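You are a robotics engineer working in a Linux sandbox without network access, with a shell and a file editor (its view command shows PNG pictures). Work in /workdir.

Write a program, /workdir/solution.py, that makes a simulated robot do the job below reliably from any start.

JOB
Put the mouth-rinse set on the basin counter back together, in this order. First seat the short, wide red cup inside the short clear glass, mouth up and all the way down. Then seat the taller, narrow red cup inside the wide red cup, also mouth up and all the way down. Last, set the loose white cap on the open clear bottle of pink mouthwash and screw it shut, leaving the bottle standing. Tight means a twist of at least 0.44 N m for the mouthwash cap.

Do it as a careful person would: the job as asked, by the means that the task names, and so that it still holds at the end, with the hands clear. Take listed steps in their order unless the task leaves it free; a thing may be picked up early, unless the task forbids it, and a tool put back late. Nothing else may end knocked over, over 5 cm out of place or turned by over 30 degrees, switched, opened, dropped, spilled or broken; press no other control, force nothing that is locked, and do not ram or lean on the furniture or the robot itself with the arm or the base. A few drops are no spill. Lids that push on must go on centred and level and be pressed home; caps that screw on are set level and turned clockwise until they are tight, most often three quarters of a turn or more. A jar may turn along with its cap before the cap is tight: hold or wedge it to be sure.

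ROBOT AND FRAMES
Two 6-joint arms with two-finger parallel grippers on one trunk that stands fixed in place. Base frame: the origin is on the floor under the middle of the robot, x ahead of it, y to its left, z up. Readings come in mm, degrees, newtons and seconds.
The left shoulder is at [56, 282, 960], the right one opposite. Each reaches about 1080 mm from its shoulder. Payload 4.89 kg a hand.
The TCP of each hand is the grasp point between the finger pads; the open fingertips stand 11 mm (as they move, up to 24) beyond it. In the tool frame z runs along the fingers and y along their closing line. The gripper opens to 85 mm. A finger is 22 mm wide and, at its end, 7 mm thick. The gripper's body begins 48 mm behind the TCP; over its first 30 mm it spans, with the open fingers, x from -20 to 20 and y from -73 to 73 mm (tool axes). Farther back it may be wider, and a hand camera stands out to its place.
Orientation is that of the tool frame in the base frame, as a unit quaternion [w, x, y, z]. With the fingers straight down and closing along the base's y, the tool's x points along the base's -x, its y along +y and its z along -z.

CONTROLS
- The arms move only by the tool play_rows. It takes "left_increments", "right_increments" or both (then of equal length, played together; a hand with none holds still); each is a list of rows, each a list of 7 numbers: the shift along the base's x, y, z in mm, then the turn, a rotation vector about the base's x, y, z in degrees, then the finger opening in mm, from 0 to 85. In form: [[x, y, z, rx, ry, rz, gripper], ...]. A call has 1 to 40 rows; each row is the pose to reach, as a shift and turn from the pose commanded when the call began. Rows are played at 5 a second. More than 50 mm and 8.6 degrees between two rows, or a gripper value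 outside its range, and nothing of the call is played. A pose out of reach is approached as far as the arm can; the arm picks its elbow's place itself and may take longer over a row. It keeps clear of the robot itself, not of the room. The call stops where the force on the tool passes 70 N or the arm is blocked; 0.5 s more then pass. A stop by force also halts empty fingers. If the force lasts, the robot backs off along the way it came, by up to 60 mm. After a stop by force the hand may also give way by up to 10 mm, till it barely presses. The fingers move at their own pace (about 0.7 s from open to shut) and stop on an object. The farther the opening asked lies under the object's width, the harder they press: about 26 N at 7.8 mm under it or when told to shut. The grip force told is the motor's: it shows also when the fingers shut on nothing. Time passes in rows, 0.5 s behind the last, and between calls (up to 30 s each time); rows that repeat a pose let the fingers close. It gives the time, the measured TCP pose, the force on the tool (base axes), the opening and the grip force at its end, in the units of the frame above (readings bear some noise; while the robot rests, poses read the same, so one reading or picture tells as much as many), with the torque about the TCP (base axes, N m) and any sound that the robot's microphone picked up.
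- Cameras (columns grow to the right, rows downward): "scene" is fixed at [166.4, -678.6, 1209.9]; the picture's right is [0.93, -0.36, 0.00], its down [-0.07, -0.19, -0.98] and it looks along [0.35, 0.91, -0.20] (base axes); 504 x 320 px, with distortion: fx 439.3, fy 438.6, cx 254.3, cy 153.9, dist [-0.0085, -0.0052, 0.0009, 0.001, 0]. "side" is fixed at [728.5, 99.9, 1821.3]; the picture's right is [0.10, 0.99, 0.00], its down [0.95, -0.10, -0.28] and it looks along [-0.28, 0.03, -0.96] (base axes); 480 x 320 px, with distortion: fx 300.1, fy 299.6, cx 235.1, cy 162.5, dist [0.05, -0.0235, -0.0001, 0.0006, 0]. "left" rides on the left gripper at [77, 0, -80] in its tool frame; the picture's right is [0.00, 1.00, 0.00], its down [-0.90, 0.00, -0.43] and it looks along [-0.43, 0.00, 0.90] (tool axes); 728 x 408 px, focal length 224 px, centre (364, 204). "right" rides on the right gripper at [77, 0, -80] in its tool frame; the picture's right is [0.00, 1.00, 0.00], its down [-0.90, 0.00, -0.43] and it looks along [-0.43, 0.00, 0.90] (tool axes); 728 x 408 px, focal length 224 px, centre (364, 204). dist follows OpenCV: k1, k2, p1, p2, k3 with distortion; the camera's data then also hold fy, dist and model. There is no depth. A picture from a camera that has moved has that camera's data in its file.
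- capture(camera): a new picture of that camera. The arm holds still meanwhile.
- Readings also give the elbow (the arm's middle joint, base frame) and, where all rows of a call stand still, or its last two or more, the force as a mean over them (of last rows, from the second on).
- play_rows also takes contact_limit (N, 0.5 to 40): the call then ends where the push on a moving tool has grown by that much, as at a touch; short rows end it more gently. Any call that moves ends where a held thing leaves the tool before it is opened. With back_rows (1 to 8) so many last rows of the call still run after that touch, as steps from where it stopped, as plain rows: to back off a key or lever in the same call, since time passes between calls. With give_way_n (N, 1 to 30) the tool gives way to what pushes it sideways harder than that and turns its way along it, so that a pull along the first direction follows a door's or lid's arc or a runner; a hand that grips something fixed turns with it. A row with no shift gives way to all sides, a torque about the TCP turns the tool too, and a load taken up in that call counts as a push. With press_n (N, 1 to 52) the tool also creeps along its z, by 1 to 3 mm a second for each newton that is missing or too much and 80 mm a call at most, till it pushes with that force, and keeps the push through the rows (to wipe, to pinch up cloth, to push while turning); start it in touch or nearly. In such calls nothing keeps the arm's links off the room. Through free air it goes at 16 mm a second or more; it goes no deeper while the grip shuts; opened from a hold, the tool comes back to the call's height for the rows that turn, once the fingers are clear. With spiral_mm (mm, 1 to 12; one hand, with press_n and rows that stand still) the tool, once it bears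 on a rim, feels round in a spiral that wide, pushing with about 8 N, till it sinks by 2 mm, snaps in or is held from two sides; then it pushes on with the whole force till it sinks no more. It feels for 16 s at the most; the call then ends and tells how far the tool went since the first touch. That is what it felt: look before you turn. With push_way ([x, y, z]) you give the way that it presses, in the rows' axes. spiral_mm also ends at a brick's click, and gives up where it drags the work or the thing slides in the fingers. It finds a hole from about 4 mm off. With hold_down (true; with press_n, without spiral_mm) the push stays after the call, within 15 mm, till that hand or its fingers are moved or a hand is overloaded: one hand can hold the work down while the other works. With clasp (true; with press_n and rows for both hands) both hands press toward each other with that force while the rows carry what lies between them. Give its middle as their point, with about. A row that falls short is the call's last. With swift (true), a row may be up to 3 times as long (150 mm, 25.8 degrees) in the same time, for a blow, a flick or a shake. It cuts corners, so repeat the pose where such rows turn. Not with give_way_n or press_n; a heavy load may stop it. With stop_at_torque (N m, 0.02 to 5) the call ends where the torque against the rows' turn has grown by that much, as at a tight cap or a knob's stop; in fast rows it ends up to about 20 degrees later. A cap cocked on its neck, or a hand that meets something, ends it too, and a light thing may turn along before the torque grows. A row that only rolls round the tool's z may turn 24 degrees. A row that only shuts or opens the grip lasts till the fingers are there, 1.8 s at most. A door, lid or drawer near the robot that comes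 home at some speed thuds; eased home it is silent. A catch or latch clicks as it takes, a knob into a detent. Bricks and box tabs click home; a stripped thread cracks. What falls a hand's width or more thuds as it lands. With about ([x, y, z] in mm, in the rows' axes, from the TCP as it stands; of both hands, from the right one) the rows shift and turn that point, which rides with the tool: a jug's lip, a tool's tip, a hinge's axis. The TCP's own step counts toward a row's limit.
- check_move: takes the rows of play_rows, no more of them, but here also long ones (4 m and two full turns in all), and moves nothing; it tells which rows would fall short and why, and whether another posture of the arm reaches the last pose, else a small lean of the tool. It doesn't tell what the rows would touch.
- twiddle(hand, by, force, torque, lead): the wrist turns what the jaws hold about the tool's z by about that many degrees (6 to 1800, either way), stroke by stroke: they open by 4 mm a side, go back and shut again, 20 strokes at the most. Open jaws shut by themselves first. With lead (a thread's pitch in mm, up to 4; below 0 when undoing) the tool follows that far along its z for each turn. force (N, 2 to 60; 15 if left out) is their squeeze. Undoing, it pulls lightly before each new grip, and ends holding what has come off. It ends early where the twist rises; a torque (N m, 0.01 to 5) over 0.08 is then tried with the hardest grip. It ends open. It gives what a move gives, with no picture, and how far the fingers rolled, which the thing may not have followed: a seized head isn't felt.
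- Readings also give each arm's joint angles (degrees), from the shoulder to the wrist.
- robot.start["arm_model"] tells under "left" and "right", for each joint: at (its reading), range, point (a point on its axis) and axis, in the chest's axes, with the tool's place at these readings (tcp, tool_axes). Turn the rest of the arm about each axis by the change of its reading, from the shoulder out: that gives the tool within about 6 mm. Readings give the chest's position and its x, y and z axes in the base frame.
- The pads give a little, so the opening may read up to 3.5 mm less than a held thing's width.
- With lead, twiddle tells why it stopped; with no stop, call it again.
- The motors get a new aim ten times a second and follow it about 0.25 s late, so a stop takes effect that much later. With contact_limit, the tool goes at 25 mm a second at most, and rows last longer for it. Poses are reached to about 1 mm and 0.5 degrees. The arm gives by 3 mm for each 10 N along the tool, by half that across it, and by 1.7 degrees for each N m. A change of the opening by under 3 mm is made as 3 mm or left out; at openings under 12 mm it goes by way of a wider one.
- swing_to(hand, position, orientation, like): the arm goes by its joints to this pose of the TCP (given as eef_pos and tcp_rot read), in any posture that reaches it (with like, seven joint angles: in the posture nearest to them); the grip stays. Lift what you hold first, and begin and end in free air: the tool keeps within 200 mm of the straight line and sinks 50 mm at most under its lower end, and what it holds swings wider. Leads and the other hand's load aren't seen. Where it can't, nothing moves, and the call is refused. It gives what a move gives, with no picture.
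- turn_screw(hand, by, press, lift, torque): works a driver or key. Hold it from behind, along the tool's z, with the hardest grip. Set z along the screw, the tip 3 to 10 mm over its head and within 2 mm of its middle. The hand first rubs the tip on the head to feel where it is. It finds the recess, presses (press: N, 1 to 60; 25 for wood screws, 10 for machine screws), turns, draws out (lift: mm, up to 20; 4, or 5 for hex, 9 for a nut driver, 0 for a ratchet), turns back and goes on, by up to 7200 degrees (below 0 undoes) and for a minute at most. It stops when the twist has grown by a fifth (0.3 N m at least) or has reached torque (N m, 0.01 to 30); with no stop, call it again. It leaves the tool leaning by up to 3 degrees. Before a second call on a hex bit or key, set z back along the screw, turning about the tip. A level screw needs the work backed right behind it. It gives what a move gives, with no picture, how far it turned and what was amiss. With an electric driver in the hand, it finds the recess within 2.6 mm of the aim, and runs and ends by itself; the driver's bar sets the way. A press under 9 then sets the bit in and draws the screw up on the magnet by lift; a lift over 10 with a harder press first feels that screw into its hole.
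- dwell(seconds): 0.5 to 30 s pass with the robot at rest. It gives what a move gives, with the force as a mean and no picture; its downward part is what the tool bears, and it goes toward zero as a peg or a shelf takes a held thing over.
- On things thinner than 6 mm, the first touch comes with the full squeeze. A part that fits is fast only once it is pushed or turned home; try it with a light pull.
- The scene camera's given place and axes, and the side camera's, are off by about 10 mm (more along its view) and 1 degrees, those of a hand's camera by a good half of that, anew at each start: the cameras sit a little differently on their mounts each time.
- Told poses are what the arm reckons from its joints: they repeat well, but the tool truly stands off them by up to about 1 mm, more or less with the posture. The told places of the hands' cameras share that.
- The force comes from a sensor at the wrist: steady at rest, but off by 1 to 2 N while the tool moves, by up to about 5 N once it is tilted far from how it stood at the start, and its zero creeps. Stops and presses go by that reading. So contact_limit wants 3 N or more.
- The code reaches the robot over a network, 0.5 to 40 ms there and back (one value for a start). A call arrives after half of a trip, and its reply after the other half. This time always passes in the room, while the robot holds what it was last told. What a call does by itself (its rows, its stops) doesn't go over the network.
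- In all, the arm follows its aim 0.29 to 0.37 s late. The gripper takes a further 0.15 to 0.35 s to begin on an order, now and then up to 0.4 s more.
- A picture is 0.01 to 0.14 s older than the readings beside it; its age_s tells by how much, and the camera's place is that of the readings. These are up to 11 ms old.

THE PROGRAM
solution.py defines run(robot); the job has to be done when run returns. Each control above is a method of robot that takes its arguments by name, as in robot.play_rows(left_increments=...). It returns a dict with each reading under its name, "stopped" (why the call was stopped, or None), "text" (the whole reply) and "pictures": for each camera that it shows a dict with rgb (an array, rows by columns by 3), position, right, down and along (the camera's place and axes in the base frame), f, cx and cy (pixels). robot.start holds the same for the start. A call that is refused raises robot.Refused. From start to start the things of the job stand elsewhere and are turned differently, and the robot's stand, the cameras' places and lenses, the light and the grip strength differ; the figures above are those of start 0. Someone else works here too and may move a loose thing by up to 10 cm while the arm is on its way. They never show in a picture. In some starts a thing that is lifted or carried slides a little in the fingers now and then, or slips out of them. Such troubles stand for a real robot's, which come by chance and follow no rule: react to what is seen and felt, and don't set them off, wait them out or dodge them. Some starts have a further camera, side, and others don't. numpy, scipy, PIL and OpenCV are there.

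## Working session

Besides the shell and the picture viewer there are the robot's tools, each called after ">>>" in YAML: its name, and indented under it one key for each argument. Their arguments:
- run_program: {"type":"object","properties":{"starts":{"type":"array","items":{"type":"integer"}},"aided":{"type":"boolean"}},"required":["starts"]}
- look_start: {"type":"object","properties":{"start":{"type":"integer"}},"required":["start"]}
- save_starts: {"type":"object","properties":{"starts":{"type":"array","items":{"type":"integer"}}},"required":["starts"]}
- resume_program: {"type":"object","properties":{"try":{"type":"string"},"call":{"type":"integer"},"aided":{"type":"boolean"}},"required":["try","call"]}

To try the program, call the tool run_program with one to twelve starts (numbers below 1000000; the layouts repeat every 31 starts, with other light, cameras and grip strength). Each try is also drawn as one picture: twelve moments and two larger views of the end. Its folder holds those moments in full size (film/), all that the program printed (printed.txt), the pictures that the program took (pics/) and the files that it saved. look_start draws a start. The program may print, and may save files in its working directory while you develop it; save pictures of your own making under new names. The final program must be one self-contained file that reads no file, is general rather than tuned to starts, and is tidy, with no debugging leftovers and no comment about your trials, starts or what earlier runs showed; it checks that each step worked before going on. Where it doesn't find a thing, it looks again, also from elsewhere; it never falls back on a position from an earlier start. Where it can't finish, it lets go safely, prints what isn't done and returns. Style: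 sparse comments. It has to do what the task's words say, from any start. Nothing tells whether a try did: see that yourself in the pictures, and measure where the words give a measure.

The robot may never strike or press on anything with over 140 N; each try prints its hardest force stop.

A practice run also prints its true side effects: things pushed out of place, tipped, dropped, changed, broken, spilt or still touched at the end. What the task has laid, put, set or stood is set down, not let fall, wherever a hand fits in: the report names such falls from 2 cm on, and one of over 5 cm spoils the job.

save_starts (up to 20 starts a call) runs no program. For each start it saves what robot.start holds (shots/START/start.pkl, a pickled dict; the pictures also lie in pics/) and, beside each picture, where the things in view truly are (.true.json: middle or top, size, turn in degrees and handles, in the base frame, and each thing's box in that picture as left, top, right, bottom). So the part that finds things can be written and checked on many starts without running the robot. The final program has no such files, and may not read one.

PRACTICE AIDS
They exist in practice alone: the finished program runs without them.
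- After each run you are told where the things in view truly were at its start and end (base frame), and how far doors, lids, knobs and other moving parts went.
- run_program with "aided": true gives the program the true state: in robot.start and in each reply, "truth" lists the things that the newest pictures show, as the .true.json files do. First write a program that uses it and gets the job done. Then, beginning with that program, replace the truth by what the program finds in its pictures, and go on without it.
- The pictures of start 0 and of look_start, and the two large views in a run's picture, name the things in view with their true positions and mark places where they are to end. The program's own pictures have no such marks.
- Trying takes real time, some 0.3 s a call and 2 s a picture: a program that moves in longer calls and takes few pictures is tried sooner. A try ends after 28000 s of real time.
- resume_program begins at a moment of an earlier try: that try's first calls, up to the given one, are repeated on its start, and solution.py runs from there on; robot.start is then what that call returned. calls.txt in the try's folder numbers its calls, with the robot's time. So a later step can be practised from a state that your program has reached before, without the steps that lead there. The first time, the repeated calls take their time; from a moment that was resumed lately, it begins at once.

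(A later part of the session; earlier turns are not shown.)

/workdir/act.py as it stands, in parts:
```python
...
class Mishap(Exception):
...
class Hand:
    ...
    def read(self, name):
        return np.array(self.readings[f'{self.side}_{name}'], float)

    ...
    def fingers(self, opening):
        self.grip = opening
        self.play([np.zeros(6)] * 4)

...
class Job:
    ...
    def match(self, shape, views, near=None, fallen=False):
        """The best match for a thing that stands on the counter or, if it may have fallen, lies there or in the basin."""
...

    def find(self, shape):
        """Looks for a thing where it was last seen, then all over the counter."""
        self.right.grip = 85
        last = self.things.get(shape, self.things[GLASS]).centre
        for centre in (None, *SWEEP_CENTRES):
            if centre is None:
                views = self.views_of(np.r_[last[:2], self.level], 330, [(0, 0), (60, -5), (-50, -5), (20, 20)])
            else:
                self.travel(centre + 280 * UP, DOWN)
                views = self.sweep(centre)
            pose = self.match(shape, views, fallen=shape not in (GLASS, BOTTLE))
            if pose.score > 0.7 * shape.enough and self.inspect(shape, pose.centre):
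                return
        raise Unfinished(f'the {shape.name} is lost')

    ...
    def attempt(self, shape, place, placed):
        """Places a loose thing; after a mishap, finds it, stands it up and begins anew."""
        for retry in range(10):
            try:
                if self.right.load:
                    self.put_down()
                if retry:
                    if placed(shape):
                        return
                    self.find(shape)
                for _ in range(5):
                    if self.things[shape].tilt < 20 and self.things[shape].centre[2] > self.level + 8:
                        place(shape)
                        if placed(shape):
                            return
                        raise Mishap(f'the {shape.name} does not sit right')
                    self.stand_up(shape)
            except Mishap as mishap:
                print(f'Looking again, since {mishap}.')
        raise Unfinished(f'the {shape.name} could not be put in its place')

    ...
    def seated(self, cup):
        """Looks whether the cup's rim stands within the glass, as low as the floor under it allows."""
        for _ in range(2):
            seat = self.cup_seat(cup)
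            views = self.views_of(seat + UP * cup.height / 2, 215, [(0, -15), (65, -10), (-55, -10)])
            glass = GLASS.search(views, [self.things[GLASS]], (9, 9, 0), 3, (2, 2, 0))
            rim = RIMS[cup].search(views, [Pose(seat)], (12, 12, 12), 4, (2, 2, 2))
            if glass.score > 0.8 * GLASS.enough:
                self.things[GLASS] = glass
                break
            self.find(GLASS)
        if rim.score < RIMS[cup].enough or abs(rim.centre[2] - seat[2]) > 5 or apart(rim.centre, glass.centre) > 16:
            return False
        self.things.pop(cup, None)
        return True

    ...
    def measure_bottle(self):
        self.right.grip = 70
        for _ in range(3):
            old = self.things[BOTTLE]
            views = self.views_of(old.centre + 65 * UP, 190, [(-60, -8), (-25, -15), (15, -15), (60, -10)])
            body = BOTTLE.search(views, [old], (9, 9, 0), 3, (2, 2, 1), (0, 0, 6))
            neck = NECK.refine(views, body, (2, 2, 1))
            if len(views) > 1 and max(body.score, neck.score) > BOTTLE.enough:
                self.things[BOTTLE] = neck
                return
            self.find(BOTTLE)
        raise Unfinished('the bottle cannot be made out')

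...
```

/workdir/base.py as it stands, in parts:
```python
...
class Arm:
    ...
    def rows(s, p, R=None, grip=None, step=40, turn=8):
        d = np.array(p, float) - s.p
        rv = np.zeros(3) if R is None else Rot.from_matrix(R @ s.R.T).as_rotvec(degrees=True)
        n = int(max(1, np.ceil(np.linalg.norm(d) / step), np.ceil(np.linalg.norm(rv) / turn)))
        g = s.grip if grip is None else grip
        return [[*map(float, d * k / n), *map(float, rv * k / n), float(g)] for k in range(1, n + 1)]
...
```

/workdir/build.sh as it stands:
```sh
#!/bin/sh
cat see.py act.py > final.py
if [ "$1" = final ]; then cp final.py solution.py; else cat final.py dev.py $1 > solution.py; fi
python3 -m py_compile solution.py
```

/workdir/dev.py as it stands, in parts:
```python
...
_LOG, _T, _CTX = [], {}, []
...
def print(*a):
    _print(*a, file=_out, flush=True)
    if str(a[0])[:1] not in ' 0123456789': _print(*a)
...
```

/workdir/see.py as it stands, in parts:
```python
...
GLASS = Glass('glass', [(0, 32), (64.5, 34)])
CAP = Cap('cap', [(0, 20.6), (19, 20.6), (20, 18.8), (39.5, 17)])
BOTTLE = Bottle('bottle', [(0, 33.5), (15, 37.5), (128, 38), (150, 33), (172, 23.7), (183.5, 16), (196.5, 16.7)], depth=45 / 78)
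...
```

```bash
cd /workdir; cp act.py act_v3.py; cp see.py see_v3.py; cat > stats.py <<'E'
import sys,glob,re,numpy as np
from collections import defaultdict
D=defaultdict(list)
for pat in sys.argv[1:]:
  for f in sorted(glob.glob(f'runs/{pat}*/dev.txt')):
    for l in open(f):
        m=re.match(r'\d+s \[\d+\] #\d+ +(\w+) (\S*) (.*)',l)
        if not m: 
            if 'SLID' in l or 'heard' in l: print(f[5:-8],re.sub(' +',' ',l)[:150].rstrip())
            continue
        for part in m[3].split(' | '):
            k=re.match(r' *([a-z ]+) \[.*?\] t(\d+) s([\d.]+) err \[(.*?)\]',part)
            if k and m[1] in('survey','in_place','seated','capped','measure_bottle','inspect') and m[2] not in('False','!'):
                e=np.array(k[4].split(),float); D[m[1],k[1]].append((float(k[3]),np.linalg.norm(e[:2]),e[2],int(k[2])))
            k=re.match(r' *\[(.*?)\] t(\d+) err \[(.*?)\] t(\d+)',part)
            if k: 
                e=np.array(k[3].split(),float); z=float(k[1].split()[2]); D['follow','cap' if z<15 else 'cup'].append((0,np.linalg.norm(e[:2]),e[2],int(k[4])))
for k,v in D.items():
    v=np.array(v); print(k,len(v),'score min %.2f med %.2f'%(v[:,0].min(),np.median(v[:,0])),'xy med %.1f max %.1f'%(np.median(v[:,1]),v[:,1].max()),'z %.1f..%.1f'%(v[:,2].min(),v[:,2].max()),'tilt max',v[:,3].max())
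E
python3 stats.py 021 022; grep -h -B3 -A1 "set_cap " runs/022_*/dev.txt | grep '^   \[' | cut -c1-220 | sed 's/row.*as \[/[/'
```

```text
021_start0  SLID [116] [0.3 0. 6.5] [0.2 0.3 3.5] tilt 0
021_start4  SLID [117] [1. 1.7 6.4] [1.1 0.6 1.3] tilt 0
021_start7  SLID [124] [-0.6 0.5 5.9] [-96.5 87.1 201.6] tilt 115
021_start7  [124] r [516.5, 107.8, 957.9] F [0.1, -0.2, 0.6] Tz 0.0 op 0.0 85.3 row 4 (right hand): the held thing left the tool; the commanded heard: thud, thud
022_start11  SLID [102] [-2.4 -0.4 6. ] [-1.7 -0. 3.7] tilt 0
022_start13  SLID [90] [-0.6 -0.5 5.9] [-1. 0.2 -1.8] tilt 0
022_start16  SLID [90] [-1.5 0.5 7.4] [-0.9 0. 3.9] tilt 0
022_start5  SLID [90] [0.5 0.4 5.4] [0.2 0.8 2.3] tilt 0
022_start5  SLID [97] [-0. 1. 1.8] [-0.7 1.2 -2.2] tilt 1
('survey', 'wide cup') 16 score min 0.74 med 0.82 xy med 1.2 max 2.2 z -1.7..0.8 tilt max 0.0
('survey', 'tall cup') 16 score min 0.81 med 0.89 xy med 1.0 max 1.8 z -1.7..0.8 tilt max 0.0
('survey', 'cap') 16 score min 0.65 med 0.76 xy med 1.1 max 2.1 z -1.7..0.8 tilt max 0.0
('survey', 'glass') 16 score min 0.61 med 0.69 xy med 1.1 max 2.2 z -2.2..0.3 tilt max 0.0
('survey', 'bottle') 16 score min 0.54 med 0.58 xy med 1.6 max 2.9 z -1.2..1.3 tilt max 0.0
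('in_place', 'wide cup') 36 score min 0.74 med 0.83 xy med 1.1 max 2.1 z -1.7..0.8 tilt max 0.0
('inspect', 'wide cup') 4 score min 0.72 med 0.77 xy med 1.1 max 1.3 z -1.0..0.3 tilt max 0.0
('follow', 'cup') 32 score min 0.00 med 0.00 xy med 0.8 max 3.0 z -3.3..0.5 tilt max 2.0
('in_place', 'glass') 32 score min 0.56 med 0.78 xy med 1.4 max 2.4 z -2.2..0.3 tilt max 0.0
('seated', 'glass') 48 score min 0.46 med 0.60 xy med 1.1 max 2.2 z -2.2..0.3 tilt max 0.0
('in_place', 'tall cup') 34 score min 0.75 med 0.86 xy med 1.2 max 1.8 z -1.7..0.8 tilt max 0.0
('measure_bottle', 'bottle') 17 score min 0.49 med 0.54 xy med 0.7 max 1.9 z -1.7..1.1 tilt max 0.0
('in_place', 'cap') 34 score min 0.71 med 0.82 xy med 1.0 max 2.0 z -1.7..0.8 tilt max 0.0
('follow', 'cap') 33 score min 0.00 med 0.00 xy med 1.0 max 2.2 z -3.0..1.4 tilt max 2.0
('capped', 'cap') 48 score min 0.45 med 0.51 xy med 0.9 max 1.8 z -3.1..-0.7 tilt max 2.0
('inspect', 'cap') 3 score min 0.53 med 0.56 xy med 1.0 max 3.1 z -1.0..14.9 tilt max 68.0
('inspect', 'tall cup') 2 score min 0.86 med 0.88 xy med 1.0 max 1.2 z -1.0..-0.8 tilt max 0.0
   [108] r [728.2, -19.6, 1037.8] F [0.4, -0.3, 0.8] Tz -0.01 op 41.2 85.2 [728.0, -20.0, 1031.0] 1 -64.0 [728.0, -21.0, 923.0] 1 -90.0
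   [109] r [729.2, -109.4, 1034.1] F [-0.2, -0.5, 0.8] Tz 0.01 op 40.8 85.2 [731.0, -109.0, 1031.0] 0 -68.0 [730.0, -109.0, 923.0] 0 -91.0
   [131] r [730.0, -25.4, 1035.6] F [-0.5, 0.3, 0.8] Tz -0.01 op 41.2 85.2 [730.0, -26.0, 1031.0] 1 -64.0 [731.0, -27.0, 923.0] 1 -90.0
   [97] r [780.2, -28.0, 1028.9] F [0.1, 0.6, 1.0] Tz 0.01 op 40.7 85.3 [781.0, -27.0, 1031.0] 1 -64.0 [782.0, -27.0, 923.0] 1 -90.0
   [103] r [780.1, -110.4, 1036.3] F [-0.1, -0.8, -0.9] Tz 0.01 op 41.3 85.3 [780.0, -109.0, 1031.0] 1 -71.0 [781.0, -110.0, 923.0] 1 -90.0
   [97] r [730.2, -97.4, 1035.1] F [0.5, -0.1, 0.0] Tz 0.02 op 40.8 85.2 [731.0, -97.0, 1031.0] 0 -68.0 [731.0, -97.0, 923.0] 0 -90.0
   [135] r [721.6, -20.9, 1036.0] F [-0.1, 0.1, 1.0] Tz 0.0 op 41.2 85.3 [723.0, -20.0, 1031.0] 1 -63.0 [722.0, -19.0, 923.0] 1 -89.0
   [103] r [735.7, -69.5, 1035.8] F [-0.6, 0.1, 1.1] Tz 0.02 op 41.2 85.2 [737.0, -70.0, 1031.0] 1 -67.0 [735.0, -69.0, 923.0] 1 -90.0
   [100] r [829.0, -117.6, 1036.4] F [-0.5, 0.6, 0.9] Tz 0.02 op 41.2 85.2 [830.0, -118.0, 1031.0] 0 -73.0 [830.0, -117.0, 923.0] 0 -90.0
   [97] r [727.1, -121.4, 1028.8] F [0.3, 1.0, 0.3] Tz 0.0 op 40.9 85.1 [727.0, -120.0, 1031.0] 1 -68.0 [729.0, -120.0, 923.0] 1 -90.0
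   [143] r [780.0, -166.0, 1036.3] F [-0.4, 0.2, 1.0] Tz 0.02 op 41.0 85.3 [780.0, -166.0, 1031.0] 1 -76.0 [779.0, -165.0, 923.0] 1 -90.0
   [106] r [780.5, -29.6, 1035.2] F [-0.6, 0.2, 0.4] Tz 0.04 op 41.2 85.1 [781.0, -30.0, 1031.0] 0 -67.0 [781.0, -29.0, 923.0] 0 -90.0
```

```bash
cd /workdir && python3 - <<'E'
a=open('act.py').read()
def rep(x,y):
    global a
    assert a.count(x)>=1,x
    a=a.replace(x,y)
rep('''    def find(self, shape):
        """Looks for a thing where it was last seen, then all over the counter."""
        self.right.grip = 85
        last = self.things.get(shape, self.things[GLASS]).centre
''','''    def find(self, shape, last):
        """Looks for a thing near where it was last, then all over the counter."""
        self.right.grip = 85
''')
rep('''                if retry:
                    if placed(shape):
                        return
                    self.find(shape)
''','''                if retry:
                    last = self.right.pos
                    if placed(shape):
                        return
                    self.find(shape, last)
''')
rep("self.find(GLASS)","self.find(GLASS, seat)")
rep("self.find(BOTTLE)","self.find(BOTTLE, old.centre)")
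open('act.py','w').write(a)
E
cat > drop.py <<'E'

# ---- development only: lets the cap go during the carry, to exercise the recovery ----
_D = {'n': 0, 'done': False}
_play = Hand.play
def _dropping(self, rows, **options):
    if self.load is CAP and not _D['done'] and _CTX[-1:] == ['set_cap']:
        if 'rng' not in _D:
            _D['rng'] = np.random.default_rng(int(abs(self.read('joint angles').sum()) * 1000)); _D['at'] = _D['rng'].choice([3, 3, 3, 3, 3, 4, 5])
        _D['n'] += 1
        if _D['n'] == _D['at']:
            _D['done'] = True
            k = int(_D['rng'].integers(1, max(2, len(rows) - 3)))
            part = [[*map(float, r), 0.0 if i < k - 1 else 60.0] for i, r in enumerate(rows[:k + 3])]
            self.readings.update(self.robot.play_rows(right_increments=part)); self.load = None
            self.fingers(0); print('  DROPPED', _D['at'], k, len(rows), self.pos)
            raise Mishap('dev drop')
    return _play(self, rows, **options)
Hand.play = _dropping
E
./build.sh drop.py; sed -n 84,98p runs/022_start13/calls.txt; grep -n "" runs/022_start13/dev.txt | sed -n 18,30p | cut -c1-140
```

```text
84 129.3 s play_rows
85 132.0 s play_rows
86 134.2 s play_rows
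87 134.2 s capture
88 136.0 s play_rows
89 137.1 s play_rows
90 139.4 s play_rows
91 140.7 s play_rows
92 142.4 s play_rows
93 142.5 s capture
94 144.5 s play_rows
95 144.6 s capture
96 146.0 s play_rows
97 149.4 s play_rows
98 151.5 s play_rows
18:100s [61] #21 nest  tall cup [590.8  11.5 866.1] t0 s0.00 err [-0.2 -0.5 -0.9] t0
19:110s [68] #24 seated True glass [591.2  11.9 855.6] t0 s0.64 err [-0.8 -1.1 -1.4] t0
20:121s [77] #28  measure_bottle  bottle [780.  -28.7 920.9] t0 s0.58 err [-0.  -0.7 -1.1] t0
21:126s [81] #29   in_place True cap [399.2  99.1 843.1] t0 s0.86 err [-0.8 -0.9 -0.9] t0
22:128s [83] #30   in_place True cap [399.   98.9 843.1] t0 s0.85 err [-1.  -1.1 -0.9] t0
23:   [85] r [399.5, 98.4, 850.9] F [0.8, -0.2, -0.1] Tz 0.01 op 65.9 85.3 
24:132s [85] #30  reach_for  cap [399.   98.9 843.1] t0 s0.85 err [-1.  -1.1 -0.9] t0 | yaw 15 lean 0
25:  SLID [90] [-0.6 -0.5  5.9] [-1.   0.2 -1.8] tilt 0
26:142s [93] #32  follow_load  [ 0.2 -0.2 -0.9] t0 err [-0.9 -0.8 -0.9] t1
27:144s [95] #33  follow_load  [ 0.2 -0.2 -0.9] t0 err [-0.3 -0.1 -0.5] t0
28:   [97] r [780.2, -28.0, 1028.9] F [0.1, 0.6, 1.0] Tz 0.01 op 40.7 85.3 row 14 (right hand): the force on the tool changed by as much as 
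29:153s [99] #33 set_cap  cap [399.   98.9 843.1] t0 s0.85 err [-384.   125.9 -187.9] t0
30:161s [105] #36 capped True cap [ 782.8  -27.  1028.6] t1 s0.50 err [-0.2  0.  -2.4] t0
```

>>> run_program:
  starts: [31,32,33,34,39,40,41,42,45,50]
  aided: true

```text
start 31: the program ran to its end; ended at 331 s after 205 calls; force stops 0; side effects: none; picture: runs/023_start31/film.png
truly, at the start (base frame, mm): wide rinse cup middle [457.0, 0.0, 849.0], turned -113.0 degrees; cup glass top [669.0, 32.0, 829.0], turned -151.0 degrees; tall rinse cup middle [370.0, -20.0, 858.0], turned 135.0 degrees; rinse cup top [457.0, 0.0, 828.0], turned -113.0 degrees; mouthwash bottle middle [780.0, 21.0, 922.0], turned -90.0 degrees; face wash pump middle [833.0, 119.0, 1021.0], slid to -0.0 (shut 0.0, open 8.0); mouthwash cap middle [400.0, 150.0, 844.0], turned -90.0 degrees; face wash pump collar middle [837.0, 119.0, 989.0], turned -18.0 degrees; foam soap pump middle [823.0, -165.0, 980.0], slid to -0.0 (shut 0.0, open 7.0); faucet lever middle [790.0, 325.0, 928.0], turned to -0.0 degrees (shut 0.0, open 28.0); short glass middle [669.0, 32.0, 857.0], turned -151.0 degrees; foam soap pump collar middle [826.0, -162.0, 949.0], turned -90.0 degrees; faucet temperature swivel middle [807.0, 325.0, 899.0], turned to -0.0 degrees (shut -45.0, open 45.0); face wash bottle middle [837.0, 119.0, 905.0], turned -18.0 degrees
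truly, at the end (base frame, mm): wide rinse cup middle [671.0, 32.0, 854.0], turned -112.0 degrees; cup glass top [669.0, 32.0, 829.0], turned -151.0 degrees; tall rinse cup middle [670.0, 31.0, 867.0], turned 135.0 degrees; rinse cup top [671.0, 32.0, 833.0], turned -112.0 degrees; mouthwash bottle middle [780.0, 23.0, 922.0], turned -90.0 degrees; faucet lever middle [790.0, 325.0, 928.0], turned to -0.0 degrees (shut 0.0, open 28.0); face wash pump middle [833.0, 119.0, 1021.0], slid to -0.0 (shut 0.0, open 8.0); face wash pump collar middle [837.0, 119.0, 989.0], turned -18.0 degrees; faucet temperature swivel middle [807.0, 325.0, 899.0], turned to -0.0 degrees (shut -45.0, open 45.0); mouthwash cap middle [780.0, 23.0, 1028.0], turned 52.0 degrees; lotion pump middle [816.0, 552.0, 1014.0], slid to -0.0 (shut 0.0, open 8.0); hand soap pump middle [706.0, 616.0, 1024.0], slid to -0.0 (shut 0.0, open 14.0); lotion pump collar middle [817.0, 557.0, 983.0], turned -38.0 degrees; short glass middle [669.0, 32.0, 857.0], turned -151.0 degrees; hand soap pump collar middle [712.0, 622.0, 984.0], turned -30.0 degrees; foam soap pump middle [823.0, -165.0, 980.0], slid to -0.0 (shut 0.0, open 7.0)
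truly, parts that move: face wash pump slides from 0 (shut) to 8 (open) mm: -0 at the start, -0 to -0 on the way, -0 at the end; foam soap pump slides from 0 (shut) to 7 (open) mm: -0 at the start, -0 to -0 on the way, -0 at the end; faucet lever turns from 0 (shut) to 28 (open) degrees: -0 at the start, -0 to -0 on the way, -0 at the end; faucet temperature swivel turns from -45 (shut) to 45 (open) degrees: -0 at the start, -0 to -0 on the way, -0 at the end; bathroom cleaner trigger turns from 0 (shut) to 20 (open) degrees: -0 at the start, -0 to -0 on the way, -0 at the end; drain lift rod slides from 0 (shut) to 22 (open) mm: -0 at the start, -0 to -0 on the way, -0 at the end; paper holder arm turns from 0 (shut) to 90 (open) degrees: 0 at the start, 0 to 0 on the way, 0 at the end; lotion pump slides from 0 (shut) to 8 (open) mm: -0 at the start, -0 to -0 on the way, -0 at the end
Looking again, since dev drop.
The cap is shut with 0.61 N m.

start 32: the program ran to its end; ended at 305 s after 181 calls; force stops 0; side effects: mouthwash/cap on the floor; picture: runs/023_start32/film.png
truly, at the start (base frame, mm): wide rinse cup middle [389.0, -46.0, 849.0], turned 127.0 degrees; cup glass top [676.0, -64.0, 829.0], turned 37.0 degrees; tall rinse cup middle [516.0, -37.0, 858.0], turned 118.0 degrees; rinse cup top [389.0, -46.0, 828.0], turned 127.0 degrees; mouthwash bottle middle [780.0, -153.0, 922.0], turned -90.0 degrees; faucet lever middle [790.0, 225.0, 928.0], turned to -0.0 degrees (shut 0.0, open 28.0); sprayer head middle [417.0, 571.0, 1083.0], turned -128.0 degrees; mouthwash cap middle [400.0, 50.0, 844.0], turned -90.0 degrees; face wash pump middle [833.0, 20.0, 1021.0], slid to -0.0 (shut 0.0, open 8.0); hand soap pump middle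 [706.0, 516.0, 1024.0], slid to -0.0 (shut 0.0, open 14.0); faucet temperature swivel middle [807.0, 225.0, 899.0], turned to -0.0 degrees (shut -45.0, open 45.0); bathroom cleaner trigger middle [434.0, 591.0, 1075.0], turned to -0.0 degrees (shut 0.0, open 20.0); face wash pump collar middle [837.0, 19.0, 989.0], turned -18.0 degrees; hand soap pump collar middle [712.0, 522.0, 984.0], turned -30.0 degrees; lotion pump middle [816.0, 452.0, 1014.0], slid to -0.0 (shut 0.0, open 8.0); foam soap pump middle [823.0, -339.0, 980.0], slid to -0.0 (shut 0.0, open 7.0)
truly, at the end (base frame, mm): wide rinse cup middle [676.0, -64.0, 854.0], turned 128.0 degrees; cup glass top [676.0, -64.0, 829.0], turned 37.0 degrees; tall rinse cup middle [675.0, -64.0, 867.0], turned 118.0 degrees; rinse cup top [676.0, -64.0, 833.0], turned 128.0 degrees; mouthwash bottle middle [780.0, -153.0, 922.0], turned -90.0 degrees; towel ring top [296.0, 591.0, 1147.0], turned -90.0 degrees; sprayer head middle [417.0, 571.0, 1083.0], turned -128.0 degrees; ribbed fingertip towel middle [299.0, 591.0, 1071.0], its own corners [[227.0, 595.0, 980.0], [368.0, 590.0, 986.0], [367.0, 603.0, 985.0], [225.0, 601.0, 984.0]], 12% lying open; bathroom cleaner trigger middle [434.0, 591.0, 1075.0], turned to -0.0 degrees (shut 0.0, open 20.0); short glass middle [676.0, -64.0, 857.0], turned 37.0 degrees; face wash pump middle [833.0, 20.0, 1021.0], slid to -0.0 (shut 0.0, open 8.0); foam soap pump middle [823.0, -339.0, 980.0], slid to -0.0 (shut 0.0, open 7.0); face wash pump collar middle [837.0, 19.0, 989.0], turned -18.0 degrees
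truly, parts that move: faucet lever turns from 0 (shut) to 28 (open) degrees: -0 at the start, -0 to -0 on the way, -0 at the end; face wash pump slides from 0 (shut) to 8 (open) mm: -0 at the start, -0 to -0 on the way, -0 at the end; hand soap pump slides from 0 (shut) to 14 (open) mm: -0 at the start, -0 to -0 on the way, -0 at the end; faucet temperature swivel turns from -45 (shut) to 45 (open) degrees: -0 at the start, -0 to -0 on the way, -0 at the end; bathroom cleaner trigger turns from 0 (shut) to 20 (open) degrees: -0 at the start, -0 to -0 on the way, -0 at the end; lotion pump slides from 0 (shut) to 8 (open) mm: -0 at the start, -0 to -0 on the way, -0 at the end; foam soap pump slides from 0 (shut) to 7 (open) mm: -0 at the start, -0 to -0 on the way, -0 at the end; drain lift rod slides from 0 (shut) to 22 (open) mm: -0 at the start, -0 to -0 on the way, -0 at the end
Looking again, since dev drop.
Stopped, since the cap is lost. Not done: shut the bottle, check the cups.

start 33: the program ran to its end; ended at 282 s after 174 calls; force stops 0; side effects: mouthwash/cap tipped; mouthwash/cap on the floor; mouthwash/cap was dropped, not set down; picture: runs/023_start33/film.png
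truly, at the start (base frame, mm): wide rinse cup middle [455.0, -69.0, 849.0], turned -73.0 degrees; cup glass top [775.0, -25.0, 829.0], turned 125.0 degrees; tall rinse cup middle [628.0, -46.0, 858.0], turned -72.0 degrees; rinse cup top [455.0, -69.0, 828.0], turned -73.0 degrees; mouthwash bottle middle [830.0, -162.0, 922.0], turned -90.0 degrees; mouthwash cap middle [450.0, 50.0, 844.0], turned -90.0 degrees; foam soap pump middle [873.0, -348.0, 980.0], slid to -0.0 (shut 0.0, open 7.0)
truly, at the end (base frame, mm): wide rinse cup middle [775.0, -24.0, 854.0], turned -74.0 degrees; cup glass top [775.0, -25.0, 829.0], turned 125.0 degrees; tall rinse cup middle [774.0, -24.0, 867.0], turned -72.0 degrees; rinse cup top [775.0, -24.0, 833.0], turned -74.0 degrees; mouthwash bottle middle [830.0, -162.0, 922.0], turned -90.0 degrees; towel ring top [346.0, 591.0, 1147.0], turned -90.0 degrees; ribbed fingertip towel middle [349.0, 591.0, 1071.0], its own corners [[277.0, 595.0, 980.0], [418.0, 590.0, 986.0], [417.0, 603.0, 985.0], [275.0, 600.0, 984.0]], 12% lying open; sprayer head middle [468.0, 570.0, 1083.0], turned -128.0 degrees; bathroom cleaner trigger middle [484.0, 591.0, 1075.0], turned to -0.0 degrees (shut 0.0, open 20.0); short glass middle [775.0, -25.0, 857.0], turned 125.0 degrees
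truly, parts that move: foam soap pump slides from 0 (shut) to 7 (open) mm: -0 at the start, -0 to -0 on the way, -0 at the end; bathroom cleaner trigger turns from 0 (shut) to 20 (open) degrees: -0 at the start, -0 to -0 on the way, -0 at the end; face wash pump slides from 0 (shut) to 8 (open) mm: -0 at the start, -0 to -0 on the way, -0 at the end; faucet lever turns from 0 (shut) to 28 (open) degrees: -0 at the start, -0 to -0 on the way, -0 at the end; faucet temperature swivel turns from -45 (shut) to 45 (open) degrees: -0 at the start, -0 to -0 on the way, -0 at the end; drain lift rod slides from 0 (shut) to 22 (open) mm: -0 at the start, -0 to -0 on the way, -0 at the end; hand soap pump slides from 0 (shut) to 14 (open) mm: -0 at the start, -0 to -0 on the way, -0 at the end; black test button slides from 0 (shut) to 3 (open) mm: -0 at the start, -0 to -0 on the way, -0 at the end
Looking again, since dev drop.
Stopped, since the cap is lost. Not done: shut the bottle, check the cups.

start 34: the program ran to its end; ended at 539 s after 303 calls; force stops 0; side effects: none; picture: runs/023_start34/film.png
truly, at the start (base frame, mm): wide rinse cup middle [374.0, 29.0, 849.0], turned 91.0 degrees; cup glass top [473.0, 73.0, 829.0], turned 108.0 degrees; tall rinse cup middle [441.0, -25.0, 858.0], turned 92.0 degrees; rinse cup top [374.0, 29.0, 828.0], turned 91.0 degrees; mouthwash bottle middle [748.0, -20.0, 922.0], turned -90.0 degrees; sprayer head middle [417.0, 671.0, 1083.0], turned -128.0 degrees; faucet lever middle [790.0, 325.0, 928.0], turned to -0.0 degrees (shut 0.0, open 28.0); hand soap pump middle [706.0, 616.0, 1024.0], slid to -0.0 (shut 0.0, open 14.0); bathroom cleaner trigger middle [434.0, 691.0, 1075.0], turned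 to -0.0 degrees (shut 0.0, open 20.0); mouthwash cap middle [400.0, 150.0, 844.0], turned -90.0 degrees; faucet temperature swivel middle [807.0, 325.0, 899.0], turned to -0.0 degrees (shut -45.0, open 45.0); hand soap pump collar middle [712.0, 622.0, 984.0], turned -30.0 degrees; face wash pump middle [833.0, 120.0, 1021.0], slid to -0.0 (shut 0.0, open 8.0); lotion pump middle [816.0, 552.0, 1014.0], slid to -0.0 (shut 0.0, open 8.0); foam soap pump middle [791.0, -206.0, 980.0], slid to -0.0 (shut 0.0, open 7.0); short glass middle [473.0, 73.0, 857.0], turned 108.0 degrees
truly, at the end (base frame, mm): wide rinse cup middle [474.0, 73.0, 854.0], turned 91.0 degrees; cup glass top [473.0, 73.0, 829.0], turned 108.0 degrees; tall rinse cup middle [474.0, 71.0, 867.0], turned 91.0 degrees; rinse cup top [474.0, 73.0, 833.0], turned 91.0 degrees; mouthwash bottle middle [751.0, -21.0, 922.0], turned -89.0 degrees; faucet lever middle [790.0, 325.0, 928.0], turned to -0.0 degrees (shut 0.0, open 28.0); face wash pump middle [833.0, 120.0, 1021.0], slid to -0.0 (shut 0.0, open 8.0); mouthwash cap middle [751.0, -21.0, 1028.0], turned -121.0 degrees; short glass middle [473.0, 73.0, 857.0], turned 108.0 degrees; face wash pump collar middle [837.0, 119.0, 989.0], turned -18.0 degrees; faucet temperature swivel middle [807.0, 325.0, 899.0], turned to -0.0 degrees (shut -45.0, open 45.0); lotion pump middle [816.0, 552.0, 1014.0], slid to -0.0 (shut 0.0, open 8.0); hand soap pump middle [706.0, 616.0, 1024.0], slid to -0.0 (shut 0.0, open 14.0); foam soap pump middle [791.0, -206.0, 980.0], slid to -0.0 (shut 0.0, open 7.0); lotion pump collar middle [817.0, 557.0, 983.0], turned -38.0 degrees; foam soap pump collar middle [794.0, -203.0, 949.0], turned -90.0 degrees
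truly, parts that move: faucet lever turns from 0 (shut) to 28 (open) degrees: -0 at the start, -0 to -0 on the way, -0 at the end; hand soap pump slides from 0 (shut) to 14 (open) mm: -0 at the start, -0 to -0 on the way, -0 at the end; bathroom cleaner trigger turns from 0 (shut) to 20 (open) degrees: -0 at the start, -0 to -0 on the way, -0 at the end; faucet temperature swivel turns from -45 (shut) to 45 (open) degrees: -0 at the start, -0 to -0 on the way, -0 at the end; face wash pump slides from 0 (shut) to 8 (open) mm: -0 at the start, -0 to -0 on the way, -0 at the end; lotion pump slides from 0 (shut) to 8 (open) mm: -0 at the start, -0 to -0 on the way, -0 at the end; foam soap pump slides from 0 (shut) to 7 (open) mm: -0 at the start, -0 to -0 on the way, -0 at the end; flush lever turns from 0 (shut) to 30 (open) degrees: -0 at the start, -0 to -0 on the way, -0 at the end
Looking again, since dev drop.
Looking again, since the cap rolled away.
The cap is shut with 0.61 N m.

start 39: the program ran to its end; ended at 676 s after 385 calls; force stops 1, the hardest at 70 N; side effects: none; picture: runs/023_start39/film.png
truly, at the start (base frame, mm): wide rinse cup middle [397.0, -29.0, 849.0], turned -136.0 degrees; cup glass top [725.0, -57.0, 829.0], turned 101.0 degrees; tall rinse cup middle [524.0, -68.0, 858.0], turned -31.0 degrees; rinse cup top [397.0, -29.0, 828.0], turned -136.0 degrees; mouthwash bottle middle [780.0, -166.0, 922.0], turned -90.0 degrees; mouthwash cap middle [400.0, 50.0, 844.0], turned -90.0 degrees; foam soap pump middle [823.0, -352.0, 980.0], slid to -0.0 (shut 0.0, open 7.0)
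truly, at the end (base frame, mm): wide rinse cup middle [724.0, -57.0, 854.0], turned -164.0 degrees; cup glass top [725.0, -57.0, 829.0], turned 101.0 degrees; tall rinse cup middle [724.0, -58.0, 867.0], turned -27.0 degrees; rinse cup top [724.0, -57.0, 833.0], turned -164.0 degrees; mouthwash bottle middle [780.0, -164.0, 922.0], turned -91.0 degrees; hand soap pump middle [706.0, 516.0, 1024.0], slid to -0.0 (shut 0.0, open 14.0); lotion pump middle [816.0, 452.0, 1014.0], slid to -0.0 (shut 0.0, open 8.0); hand soap pump collar middle [712.0, 522.0, 984.0], turned -30.0 degrees; faucet lever middle [790.0, 225.0, 928.0], turned to -0.0 degrees (shut 0.0, open 28.0); lotion pump collar middle [817.0, 457.0, 983.0], turned -38.0 degrees; mouthwash cap middle [780.0, -164.0, 1028.0], turned -100.0 degrees; sprayer head middle [417.0, 571.0, 1083.0], turned -128.0 degrees; body wash cap middle [787.0, 545.0, 1013.0], turned -28.0 degrees; toner cap middle [704.0, 597.0, 1013.0], turned -152.0 degrees; faucet temperature swivel middle [807.0, 225.0, 899.0], turned to -0.0 degrees (shut -45.0, open 45.0); bathroom cleaner trigger middle [434.0, 591.0, 1075.0], turned to -0.0 degrees (shut 0.0, open 20.0)
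truly, parts that move: foam soap pump slides from 0 (shut) to 7 (open) mm: -0 at the start, -0 to -0 on the way, -0 at the end; bathroom cleaner trigger turns from 0 (shut) to 20 (open) degrees: -0 at the start, -0 to -0 on the way, -0 at the end; black test button slides from 0 (shut) to 3 (open) mm: -0 at the start, -0 to -0 on the way, -0 at the end; face wash pump slides from 0 (shut) to 8 (open) mm: -0 at the start, -0 to -0 on the way, -0 at the end; faucet lever turns from 0 (shut) to 28 (open) degrees: -0 at the start, -0 to -0 on the way, -0 at the end; faucet temperature swivel turns from -45 (shut) to 45 (open) degrees: -0 at the start, -0 to -0 on the way, -0 at the end; drain lift rod slides from 0 (shut) to 22 (open) mm: -0 at the start, -0 to -0 on the way, -0 at the end; hand soap pump slides from 0 (shut) to 14 (open) mm: -0 at the start, -0 to -0 on the way, -0 at the end
Looking again, since dev drop.
Looking again, since the fingers missed the cap.
Looking again, since the fingers missed the cap.
Looking again, since the fingers missed the cap.
Looking again, since the way is blocked.
The cap is shut with 0.61 N m.

start 40: the program ran to its end; ended at 406 s after 257 calls; force stops 0; side effects: none; picture: runs/023_start40/film.png
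truly, at the start (base frame, mm): wide rinse cup middle [415.0, -10.0, 849.0], turned -56.0 degrees; cup glass top [694.0, -13.0, 829.0], turned 36.0 degrees; tall rinse cup middle [550.0, -25.0, 858.0], turned 5.0 degrees; rinse cup top [415.0, -10.0, 828.0], turned -56.0 degrees; mouthwash bottle middle [780.0, -30.0, 922.0], turned -90.0 degrees; sprayer head middle [418.0, 620.0, 1083.0], turned -128.0 degrees; mouthwash cap middle [400.0, 100.0, 844.0], turned -90.0 degrees; faucet lever middle [790.0, 275.0, 928.0], turned to -0.0 degrees (shut 0.0, open 28.0); bathroom cleaner trigger middle [434.0, 641.0, 1075.0], turned to -0.0 degrees (shut 0.0, open 20.0); hand soap pump middle [706.0, 566.0, 1024.0], slid to -0.0 (shut 0.0, open 14.0); face wash pump middle [833.0, 69.0, 1021.0], slid to -0.0 (shut 0.0, open 8.0); faucet temperature swivel middle [807.0, 275.0, 899.0], turned to -0.0 degrees (shut -45.0, open 45.0); face wash pump collar middle [837.0, 69.0, 989.0], turned -18.0 degrees; hand soap pump collar middle [712.0, 572.0, 984.0], turned -30.0 degrees; lotion pump middle [816.0, 502.0, 1014.0], slid to -0.0 (shut 0.0, open 8.0); towel ring top [296.0, 641.0, 1147.0], turned -90.0 degrees
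truly, at the end (base frame, mm): wide rinse cup middle [695.0, -14.0, 854.0], turned -10.0 degrees; cup glass top [694.0, -13.0, 829.0], turned 36.0 degrees; tall rinse cup middle [693.0, -13.0, 867.0], turned 66.0 degrees; rinse cup top [695.0, -14.0, 833.0], turned -10.0 degrees; mouthwash bottle middle [781.0, -30.0, 922.0], turned -90.0 degrees; faucet lever middle [790.0, 275.0, 928.0], turned to -0.0 degrees (shut 0.0, open 28.0); hand soap pump middle [706.0, 566.0, 1024.0], slid to -0.0 (shut 0.0, open 14.0); lotion pump middle [816.0, 502.0, 1014.0], slid to -0.0 (shut 0.0, open 8.0); faucet temperature swivel middle [807.0, 275.0, 899.0], turned to -0.0 degrees (shut -45.0, open 45.0); face wash pump middle [833.0, 69.0, 1021.0], slid to -0.0 (shut 0.0, open 8.0); hand soap pump collar middle [712.0, 572.0, 984.0], turned -30.0 degrees; lotion pump collar middle [817.0, 507.0, 983.0], turned -38.0 degrees; mouthwash cap middle [781.0, -30.0, 1028.0], turned 34.0 degrees; face wash pump collar middle [837.0, 69.0, 989.0], turned -18.0 degrees; sprayer head middle [418.0, 620.0, 1083.0], turned -128.0 degrees; body wash cap middle [787.0, 595.0, 1013.0], turned -28.0 degrees
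truly, parts that move: faucet lever turns from 0 (shut) to 28 (open) degrees: -0 at the start, -0 to -0 on the way, -0 at the end; bathroom cleaner trigger turns from 0 (shut) to 20 (open) degrees: -0 at the start, -0 to -0 on the way, -0 at the end; hand soap pump slides from 0 (shut) to 14 (open) mm: -0 at the start, -0 to -0 on the way, -0 at the end; face wash pump slides from 0 (shut) to 8 (open) mm: -0 at the start, -0 to -0 on the way, -0 at the end; faucet temperature swivel turns from -45 (shut) to 45 (open) degrees: -0 at the start, -0 to -0 on the way, -0 at the end; lotion pump slides from 0 (shut) to 8 (open) mm: -0 at the start, -0 to -0 on the way, -0 at the end; foam soap pump slides from 0 (shut) to 7 (open) mm: -0 at the start, -0 to -0 on the way, -0 at the end; drain lift rod slides from 0 (shut) to 22 (open) mm: -0 at the start, -0 to -0 on the way, -0 at the end
Looking again, since the tall cup is not where it was.
Looking again, since dev drop.
The cap is shut with 0.63 N m.

start 41: the program ran to its end; ended at 411 s after 242 calls; force stops 0; side effects: none; picture: runs/023_start41/film.png
truly, at the start (base frame, mm): wide rinse cup middle [366.0, 15.0, 849.0], turned 19.0 degrees; cup glass top [640.0, -12.0, 829.0], turned 104.0 degrees; tall rinse cup middle [556.0, -7.0, 858.0], turned -27.0 degrees; rinse cup top [366.0, 15.0, 828.0], turned 19.0 degrees; mouthwash bottle middle [728.0, -20.0, 922.0], turned -90.0 degrees; mouthwash cap middle [400.0, 150.0, 844.0], turned -90.0 degrees; face wash pump middle [833.0, 119.0, 1021.0], slid to -0.0 (shut 0.0, open 8.0); face wash pump collar middle [837.0, 119.0, 989.0], turned -18.0 degrees; faucet lever middle [790.0, 325.0, 928.0], turned to -0.0 degrees (shut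 0.0, open 28.0); short glass middle [640.0, -12.0, 857.0], turned 104.0 degrees; faucet temperature swivel middle [807.0, 325.0, 899.0], turned to -0.0 degrees (shut -45.0, open 45.0); foam soap pump middle [771.0, -206.0, 980.0], slid to -0.0 (shut 0.0, open 7.0); foam soap pump collar middle [774.0, -203.0, 949.0], turned -90.0 degrees; face wash bottle middle [837.0, 119.0, 905.0], turned -18.0 degrees
truly, at the end (base frame, mm): wide rinse cup middle [640.0, -11.0, 854.0], turned 63.0 degrees; cup glass top [640.0, -12.0, 829.0], turned 104.0 degrees; tall rinse cup middle [639.0, -12.0, 867.0], turned 16.0 degrees; rinse cup top [640.0, -11.0, 833.0], turned 63.0 degrees; mouthwash bottle middle [729.0, -19.0, 922.0], turned -91.0 degrees; faucet lever middle [790.0, 325.0, 928.0], turned to -0.0 degrees (shut 0.0, open 28.0); mouthwash cap middle [729.0, -19.0, 1028.0], turned -77.0 degrees; face wash pump middle [833.0, 119.0, 1021.0], slid to -0.0 (shut 0.0, open 8.0); face wash pump collar middle [837.0, 119.0, 989.0], turned -18.0 degrees; faucet temperature swivel middle [807.0, 325.0, 899.0], turned to -0.0 degrees (shut -45.0, open 45.0); short glass middle [640.0, -12.0, 857.0], turned 104.0 degrees; foam soap pump middle [771.0, -206.0, 980.0], slid to -0.0 (shut 0.0, open 7.0); lotion pump middle [816.0, 552.0, 1014.0], slid to -0.0 (shut 0.0, open 8.0); hand soap pump middle [706.0, 616.0, 1024.0], slid to -0.0 (shut 0.0, open 14.0); foam soap pump collar middle [774.0, -203.0, 949.0], turned -90.0 degrees; lotion pump collar middle [817.0, 557.0, 983.0], turned -38.0 degrees
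truly, parts that move: face wash pump slides from 0 (shut) to 8 (open) mm: -0 at the start, -0 to -0 on the way, -0 at the end; faucet lever turns from 0 (shut) to 28 (open) degrees: -0 at the start, -0 to -0 on the way, -0 at the end; faucet temperature swivel turns from -45 (shut) to 45 (open) degrees: -0 at the start, -0 to -0 on the way, -0 at the end; foam soap pump slides from 0 (shut) to 7 (open) mm: -0 at the start, -0 to -0 on the way, -0 at the end; bathroom cleaner trigger turns from 0 (shut) to 20 (open) degrees: -0 at the start, -0 to -0 on the way, -0 at the end; paper holder arm turns from 0 (shut) to 90 (open) degrees: 0 at the start, 0 to 0 on the way, 0 at the end; flush lever turns from 0 (shut) to 30 (open) degrees: -0 at the start, -0 to -0 on the way, -0 at the end; drain lift rod slides from 0 (shut) to 22 (open) mm: -0 at the start, -0 to -0 on the way, -0 at the end
Looking again, since dev drop.
The cap is shut with 0.63 N m.

start 42: the program ran to its end; ended at 389 s after 241 calls; force stops 0; side effects: none; picture: runs/023_start42/film.png
truly, at the start (base frame, mm): wide rinse cup middle [306.0, 26.0, 849.0], turned 9.0 degrees; cup glass top [647.0, -65.0, 829.0], turned -31.0 degrees; tall rinse cup middle [496.0, -38.0, 858.0], turned 151.0 degrees; rinse cup top [306.0, 26.0, 828.0], turned 9.0 degrees; mouthwash bottle middle [730.0, -110.0, 922.0], turned -90.0 degrees; foam soap pump middle [773.0, -296.0, 980.0], slid to -0.0 (shut 0.0, open 7.0); faucet lever middle [740.0, 275.0, 928.0], turned to -0.0 degrees (shut 0.0, open 28.0); face wash pump middle [783.0, 70.0, 1021.0], slid to -0.0 (shut 0.0, open 8.0); foam soap pump collar middle [776.0, -293.0, 949.0], turned -90.0 degrees; face wash pump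 collar middle [787.0, 69.0, 989.0], turned -18.0 degrees; faucet temperature swivel middle [757.0, 275.0, 899.0], turned to -0.0 degrees (shut -45.0, open 45.0); mouthwash cap middle [350.0, 100.0, 844.0], turned -90.0 degrees; hand soap pump middle [656.0, 566.0, 1024.0], slid to -0.0 (shut 0.0, open 14.0); lotion pump middle [766.0, 502.0, 1014.0], slid to -0.0 (shut 0.0, open 8.0); short glass middle [647.0, -65.0, 857.0], turned -31.0 degrees; hand soap pump collar middle [662.0, 572.0, 984.0], turned -30.0 degrees
truly, at the end (base frame, mm): wide rinse cup middle [646.0, -64.0, 854.0], turned 36.0 degrees; cup glass top [647.0, -65.0, 829.0], turned -31.0 degrees; tall rinse cup middle [644.0, -64.0, 867.0], turned -179.0 degrees; rinse cup top [646.0, -64.0, 833.0], turned 36.0 degrees; mouthwash bottle middle [730.0, -110.0, 922.0], turned -90.0 degrees; towel ring top [246.0, 641.0, 1147.0], turned -90.0 degrees; mouthwash cap middle [645.0, -65.0, 921.0], turned -66.0 degrees; sprayer head middle [367.0, 621.0, 1083.0], turned -128.0 degrees; ribbed fingertip towel middle [249.0, 641.0, 1071.0], its own corners [[177.0, 645.0, 980.0], [318.0, 640.0, 986.0], [317.0, 653.0, 985.0], [175.0, 651.0, 984.0]], 12% lying open; bathroom cleaner trigger middle [384.0, 641.0, 1075.0], turned to -0.0 degrees (shut 0.0, open 20.0); short glass middle [647.0, -65.0, 857.0], turned -31.0 degrees; foam soap pump middle [773.0, -296.0, 980.0], slid to -0.0 (shut 0.0, open 7.0); foam soap pump collar middle [776.0, -293.0, 949.0], turned -90.0 degrees; face wash pump middle [783.0, 70.0, 1021.0], slid to -0.0 (shut 0.0, open 8.0); face wash pump collar middle [787.0, 69.0, 989.0], turned -18.0 degrees; foam soap dispenser middle [776.0, -293.0, 883.0], turned -90.0 degrees
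truly, parts that move: foam soap pump slides from 0 (shut) to 7 (open) mm: -0 at the start, -0 to -0 on the way, -0 at the end; faucet lever turns from 0 (shut) to 28 (open) degrees: -0 at the start, -0 to -0 on the way, -0 at the end; face wash pump slides from 0 (shut) to 8 (open) mm: -0 at the start, -0 to -0 on the way, -0 at the end; faucet temperature swivel turns from -45 (shut) to 45 (open) degrees: -0 at the start, -0 to -0 on the way, -0 at the end; hand soap pump slides from 0 (shut) to 14 (open) mm: -0 at the start, -0 to -0 on the way, -0 at the end; lotion pump slides from 0 (shut) to 8 (open) mm: -0 at the start, -0 to -0 on the way, -0 at the end; bathroom cleaner trigger turns from 0 (shut) to 20 (open) degrees: -0 at the start, -0 to -0 on the way, -0 at the end; paper holder arm turns from 0 (shut) to 90 (open) degrees: 0 at the start, 0 to 0 on the way, 0 at the end
Looking again, since the wide cup is not where it was.
Looking again, since dev drop.
Stopped, since the cap is lost. Not done: shut the bottle, check the cups.

start 45: the program ran to its end; ended at 448 s after 268 calls; force stops 0; side effects: none; picture: runs/023_start45/film.png
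truly, at the start (base frame, mm): wide rinse cup middle [408.0, -39.0, 849.0], turned 74.0 degrees; cup glass top [636.0, -58.0, 829.0], turned 179.0 degrees; tall rinse cup middle [756.0, -55.0, 858.0], turned -4.0 degrees; rinse cup top [408.0, -39.0, 828.0], turned 74.0 degrees; mouthwash bottle middle [830.0, -27.0, 922.0], turned -90.0 degrees; foam soap pump middle [873.0, -213.0, 980.0], slid to -0.0 (shut 0.0, open 7.0); foam soap pump collar middle [876.0, -210.0, 949.0], turned -90.0 degrees; mouthwash cap middle [450.0, 100.0, 844.0], turned -90.0 degrees; short glass middle [636.0, -58.0, 857.0], turned 179.0 degrees; foam soap dispenser middle [876.0, -210.0, 883.0], turned -90.0 degrees; toilet roll middle [864.0, -475.0, 878.0], turned -90.0 degrees
truly, at the end (base frame, mm): wide rinse cup middle [635.0, -59.0, 854.0], turned 74.0 degrees; cup glass top [636.0, -58.0, 829.0], turned 179.0 degrees; tall rinse cup middle [636.0, -60.0, 867.0], turned 39.0 degrees; rinse cup top [635.0, -59.0, 833.0], turned 74.0 degrees; mouthwash bottle middle [829.0, -26.0, 922.0], turned -90.0 degrees; short glass middle [636.0, -58.0, 857.0], turned 179.0 degrees; hand soap pump middle [756.0, 566.0, 1024.0], slid to -0.0 (shut 0.0, open 14.0); faucet lever middle [840.0, 275.0, 928.0], turned to -0.0 degrees (shut 0.0, open 28.0); sprayer head middle [468.0, 620.0, 1083.0], turned -128.0 degrees; lotion pump middle [866.0, 502.0, 1014.0], slid to -0.0 (shut 0.0, open 8.0); hand soap pump collar middle [762.0, 572.0, 984.0], turned -30.0 degrees; faucet temperature swivel middle [857.0, 275.0, 899.0], turned to -0.0 degrees (shut -45.0, open 45.0); bathroom cleaner trigger middle [484.0, 641.0, 1075.0], turned to -0.0 degrees (shut 0.0, open 20.0); lotion pump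 collar middle [867.0, 507.0, 983.0], turned -38.0 degrees; face wash pump middle [883.0, 69.0, 1021.0], slid to -0.0 (shut 0.0, open 8.0); face wash pump collar middle [887.0, 69.0, 989.0], turned -18.0 degrees
truly, parts that move: foam soap pump slides from 0 (shut) to 7 (open) mm: -0 at the start, -0 to -0 on the way, -0 at the end; bathroom cleaner trigger turns from 0 (shut) to 20 (open) degrees: -0 at the start, -0 to -0 on the way, -0 at the end; face wash pump slides from 0 (shut) to 8 (open) mm: -0 at the start, -0 to -0 on the way, -0 at the end; faucet lever turns from 0 (shut) to 28 (open) degrees: -0 at the start, -0 to -0 on the way, -0 at the end; faucet temperature swivel turns from -45 (shut) to 45 (open) degrees: -0 at the start, -0 to -0 on the way, -0 at the end; flush lever turns from 0 (shut) to 30 (open) degrees: -0 at the start, -0 to -0 on the way, -0 at the end; drain lift rod slides from 0 (shut) to 22 (open) mm: -0 at the start, -0 to -0 on the way, -0 at the end; hand soap pump slides from 0 (shut) to 14 (open) mm: -0 at the start, -0 to -0 on the way, -0 at the end
Looking again, since the wide cup is not where it was.
Looking again, since dev drop.
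Looking again, since the arm falls short.
The cap is shut with 0.59 N m.

start 50: the program ran to its end; ended at 636 s after 396 calls; force stops 1, the hardest at 70 N; side effects: cup glass tipped; cup glass was pushed out of place; picture: runs/023_start50/film.png
truly, at the start (base frame, mm): wide rinse cup middle [445.0, -45.0, 849.0], turned 88.0 degrees; cup glass top [535.0, 27.0, 829.0], turned 15.0 degrees; tall rinse cup middle [753.0, -55.0, 858.0], turned 12.0 degrees; rinse cup top [445.0, -45.0, 828.0], turned 88.0 degrees; mouthwash bottle middle [830.0, -119.0, 922.0], turned -90.0 degrees; mouthwash cap middle [450.0, 100.0, 844.0], turned -90.0 degrees; short glass middle [535.0, 27.0, 857.0], turned 15.0 degrees; foam soap pump middle [873.0, -305.0, 980.0], slid to -0.0 (shut 0.0, open 7.0)
truly, at the end (base frame, mm): wide rinse cup middle [591.0, -23.0, 852.0], turned 55.0 degrees; cup glass top [570.0, -6.0, 858.0], turned 53.0 degrees; tall rinse cup middle [601.0, -32.0, 848.0], turned 53.0 degrees; rinse cup top [574.0, -10.0, 851.0], turned 55.0 degrees; mouthwash bottle middle [829.0, -120.0, 922.0], turned -89.0 degrees; short glass middle [593.0, -24.0, 858.0], turned 53.0 degrees; hand soap pump middle [756.0, 566.0, 1024.0], slid to -0.0 (shut 0.0, open 14.0); faucet lever middle [840.0, 275.0, 928.0], turned to -0.0 degrees (shut 0.0, open 28.0); sprayer head middle [468.0, 620.0, 1083.0], turned -128.0 degrees; lotion pump middle [866.0, 502.0, 1014.0], slid to -0.0 (shut 0.0, open 8.0); hand soap pump collar middle [762.0, 572.0, 984.0], turned -30.0 degrees; bathroom cleaner trigger middle [484.0, 641.0, 1075.0], turned to -0.0 degrees (shut 0.0, open 20.0); faucet temperature swivel middle [857.0, 275.0,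 899.0], turned to -0.0 degrees (shut -45.0, open 45.0); lotion pump collar middle [867.0, 507.0, 983.0], turned -38.0 degrees; face wash pump middle [883.0, 69.0, 1021.0], slid to -0.0 (shut 0.0, open 8.0); mouthwash cap middle [829.0, -120.0, 1028.0], turned -150.0 degrees
truly, parts that move: foam soap pump slides from 0 (shut) to 7 (open) mm: -0 at the start, -0 to -0 on the way, -0 at the end; bathroom cleaner trigger turns from 0 (shut) to 20 (open) degrees: -0 at the start, -0 to -0 on the way, -0 at the end; face wash pump slides from 0 (shut) to 8 (open) mm: -0 at the start, -0 to -0 on the way, -0 at the end; faucet lever turns from 0 (shut) to 28 (open) degrees: -0 at the start, -0 to -0 on the way, -0 at the end; faucet temperature swivel turns from -45 (shut) to 45 (open) degrees: -0 at the start, -0 to -0 on the way, -0 at the end; paper holder arm turns from 0 (shut) to 90 (open) degrees: 0 at the start, 0 to 0 on the way, 0 at the end; drain lift rod slides from 0 (shut) to 22 (open) mm: -0 at the start, -0 to -0 on the way, -0 at the end; hand soap pump slides from 0 (shut) to 14 (open) mm: -0 at the start, -0 to -0 on the way, -0 at the end
Looking again, since the wide cup is not in the hand.
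Looking again, since dev drop.
Looking again, since the arm falls short.
The cap is shut with 0.63 N m.
Stopped, since the glass is lost. Not done: check the cups.
```

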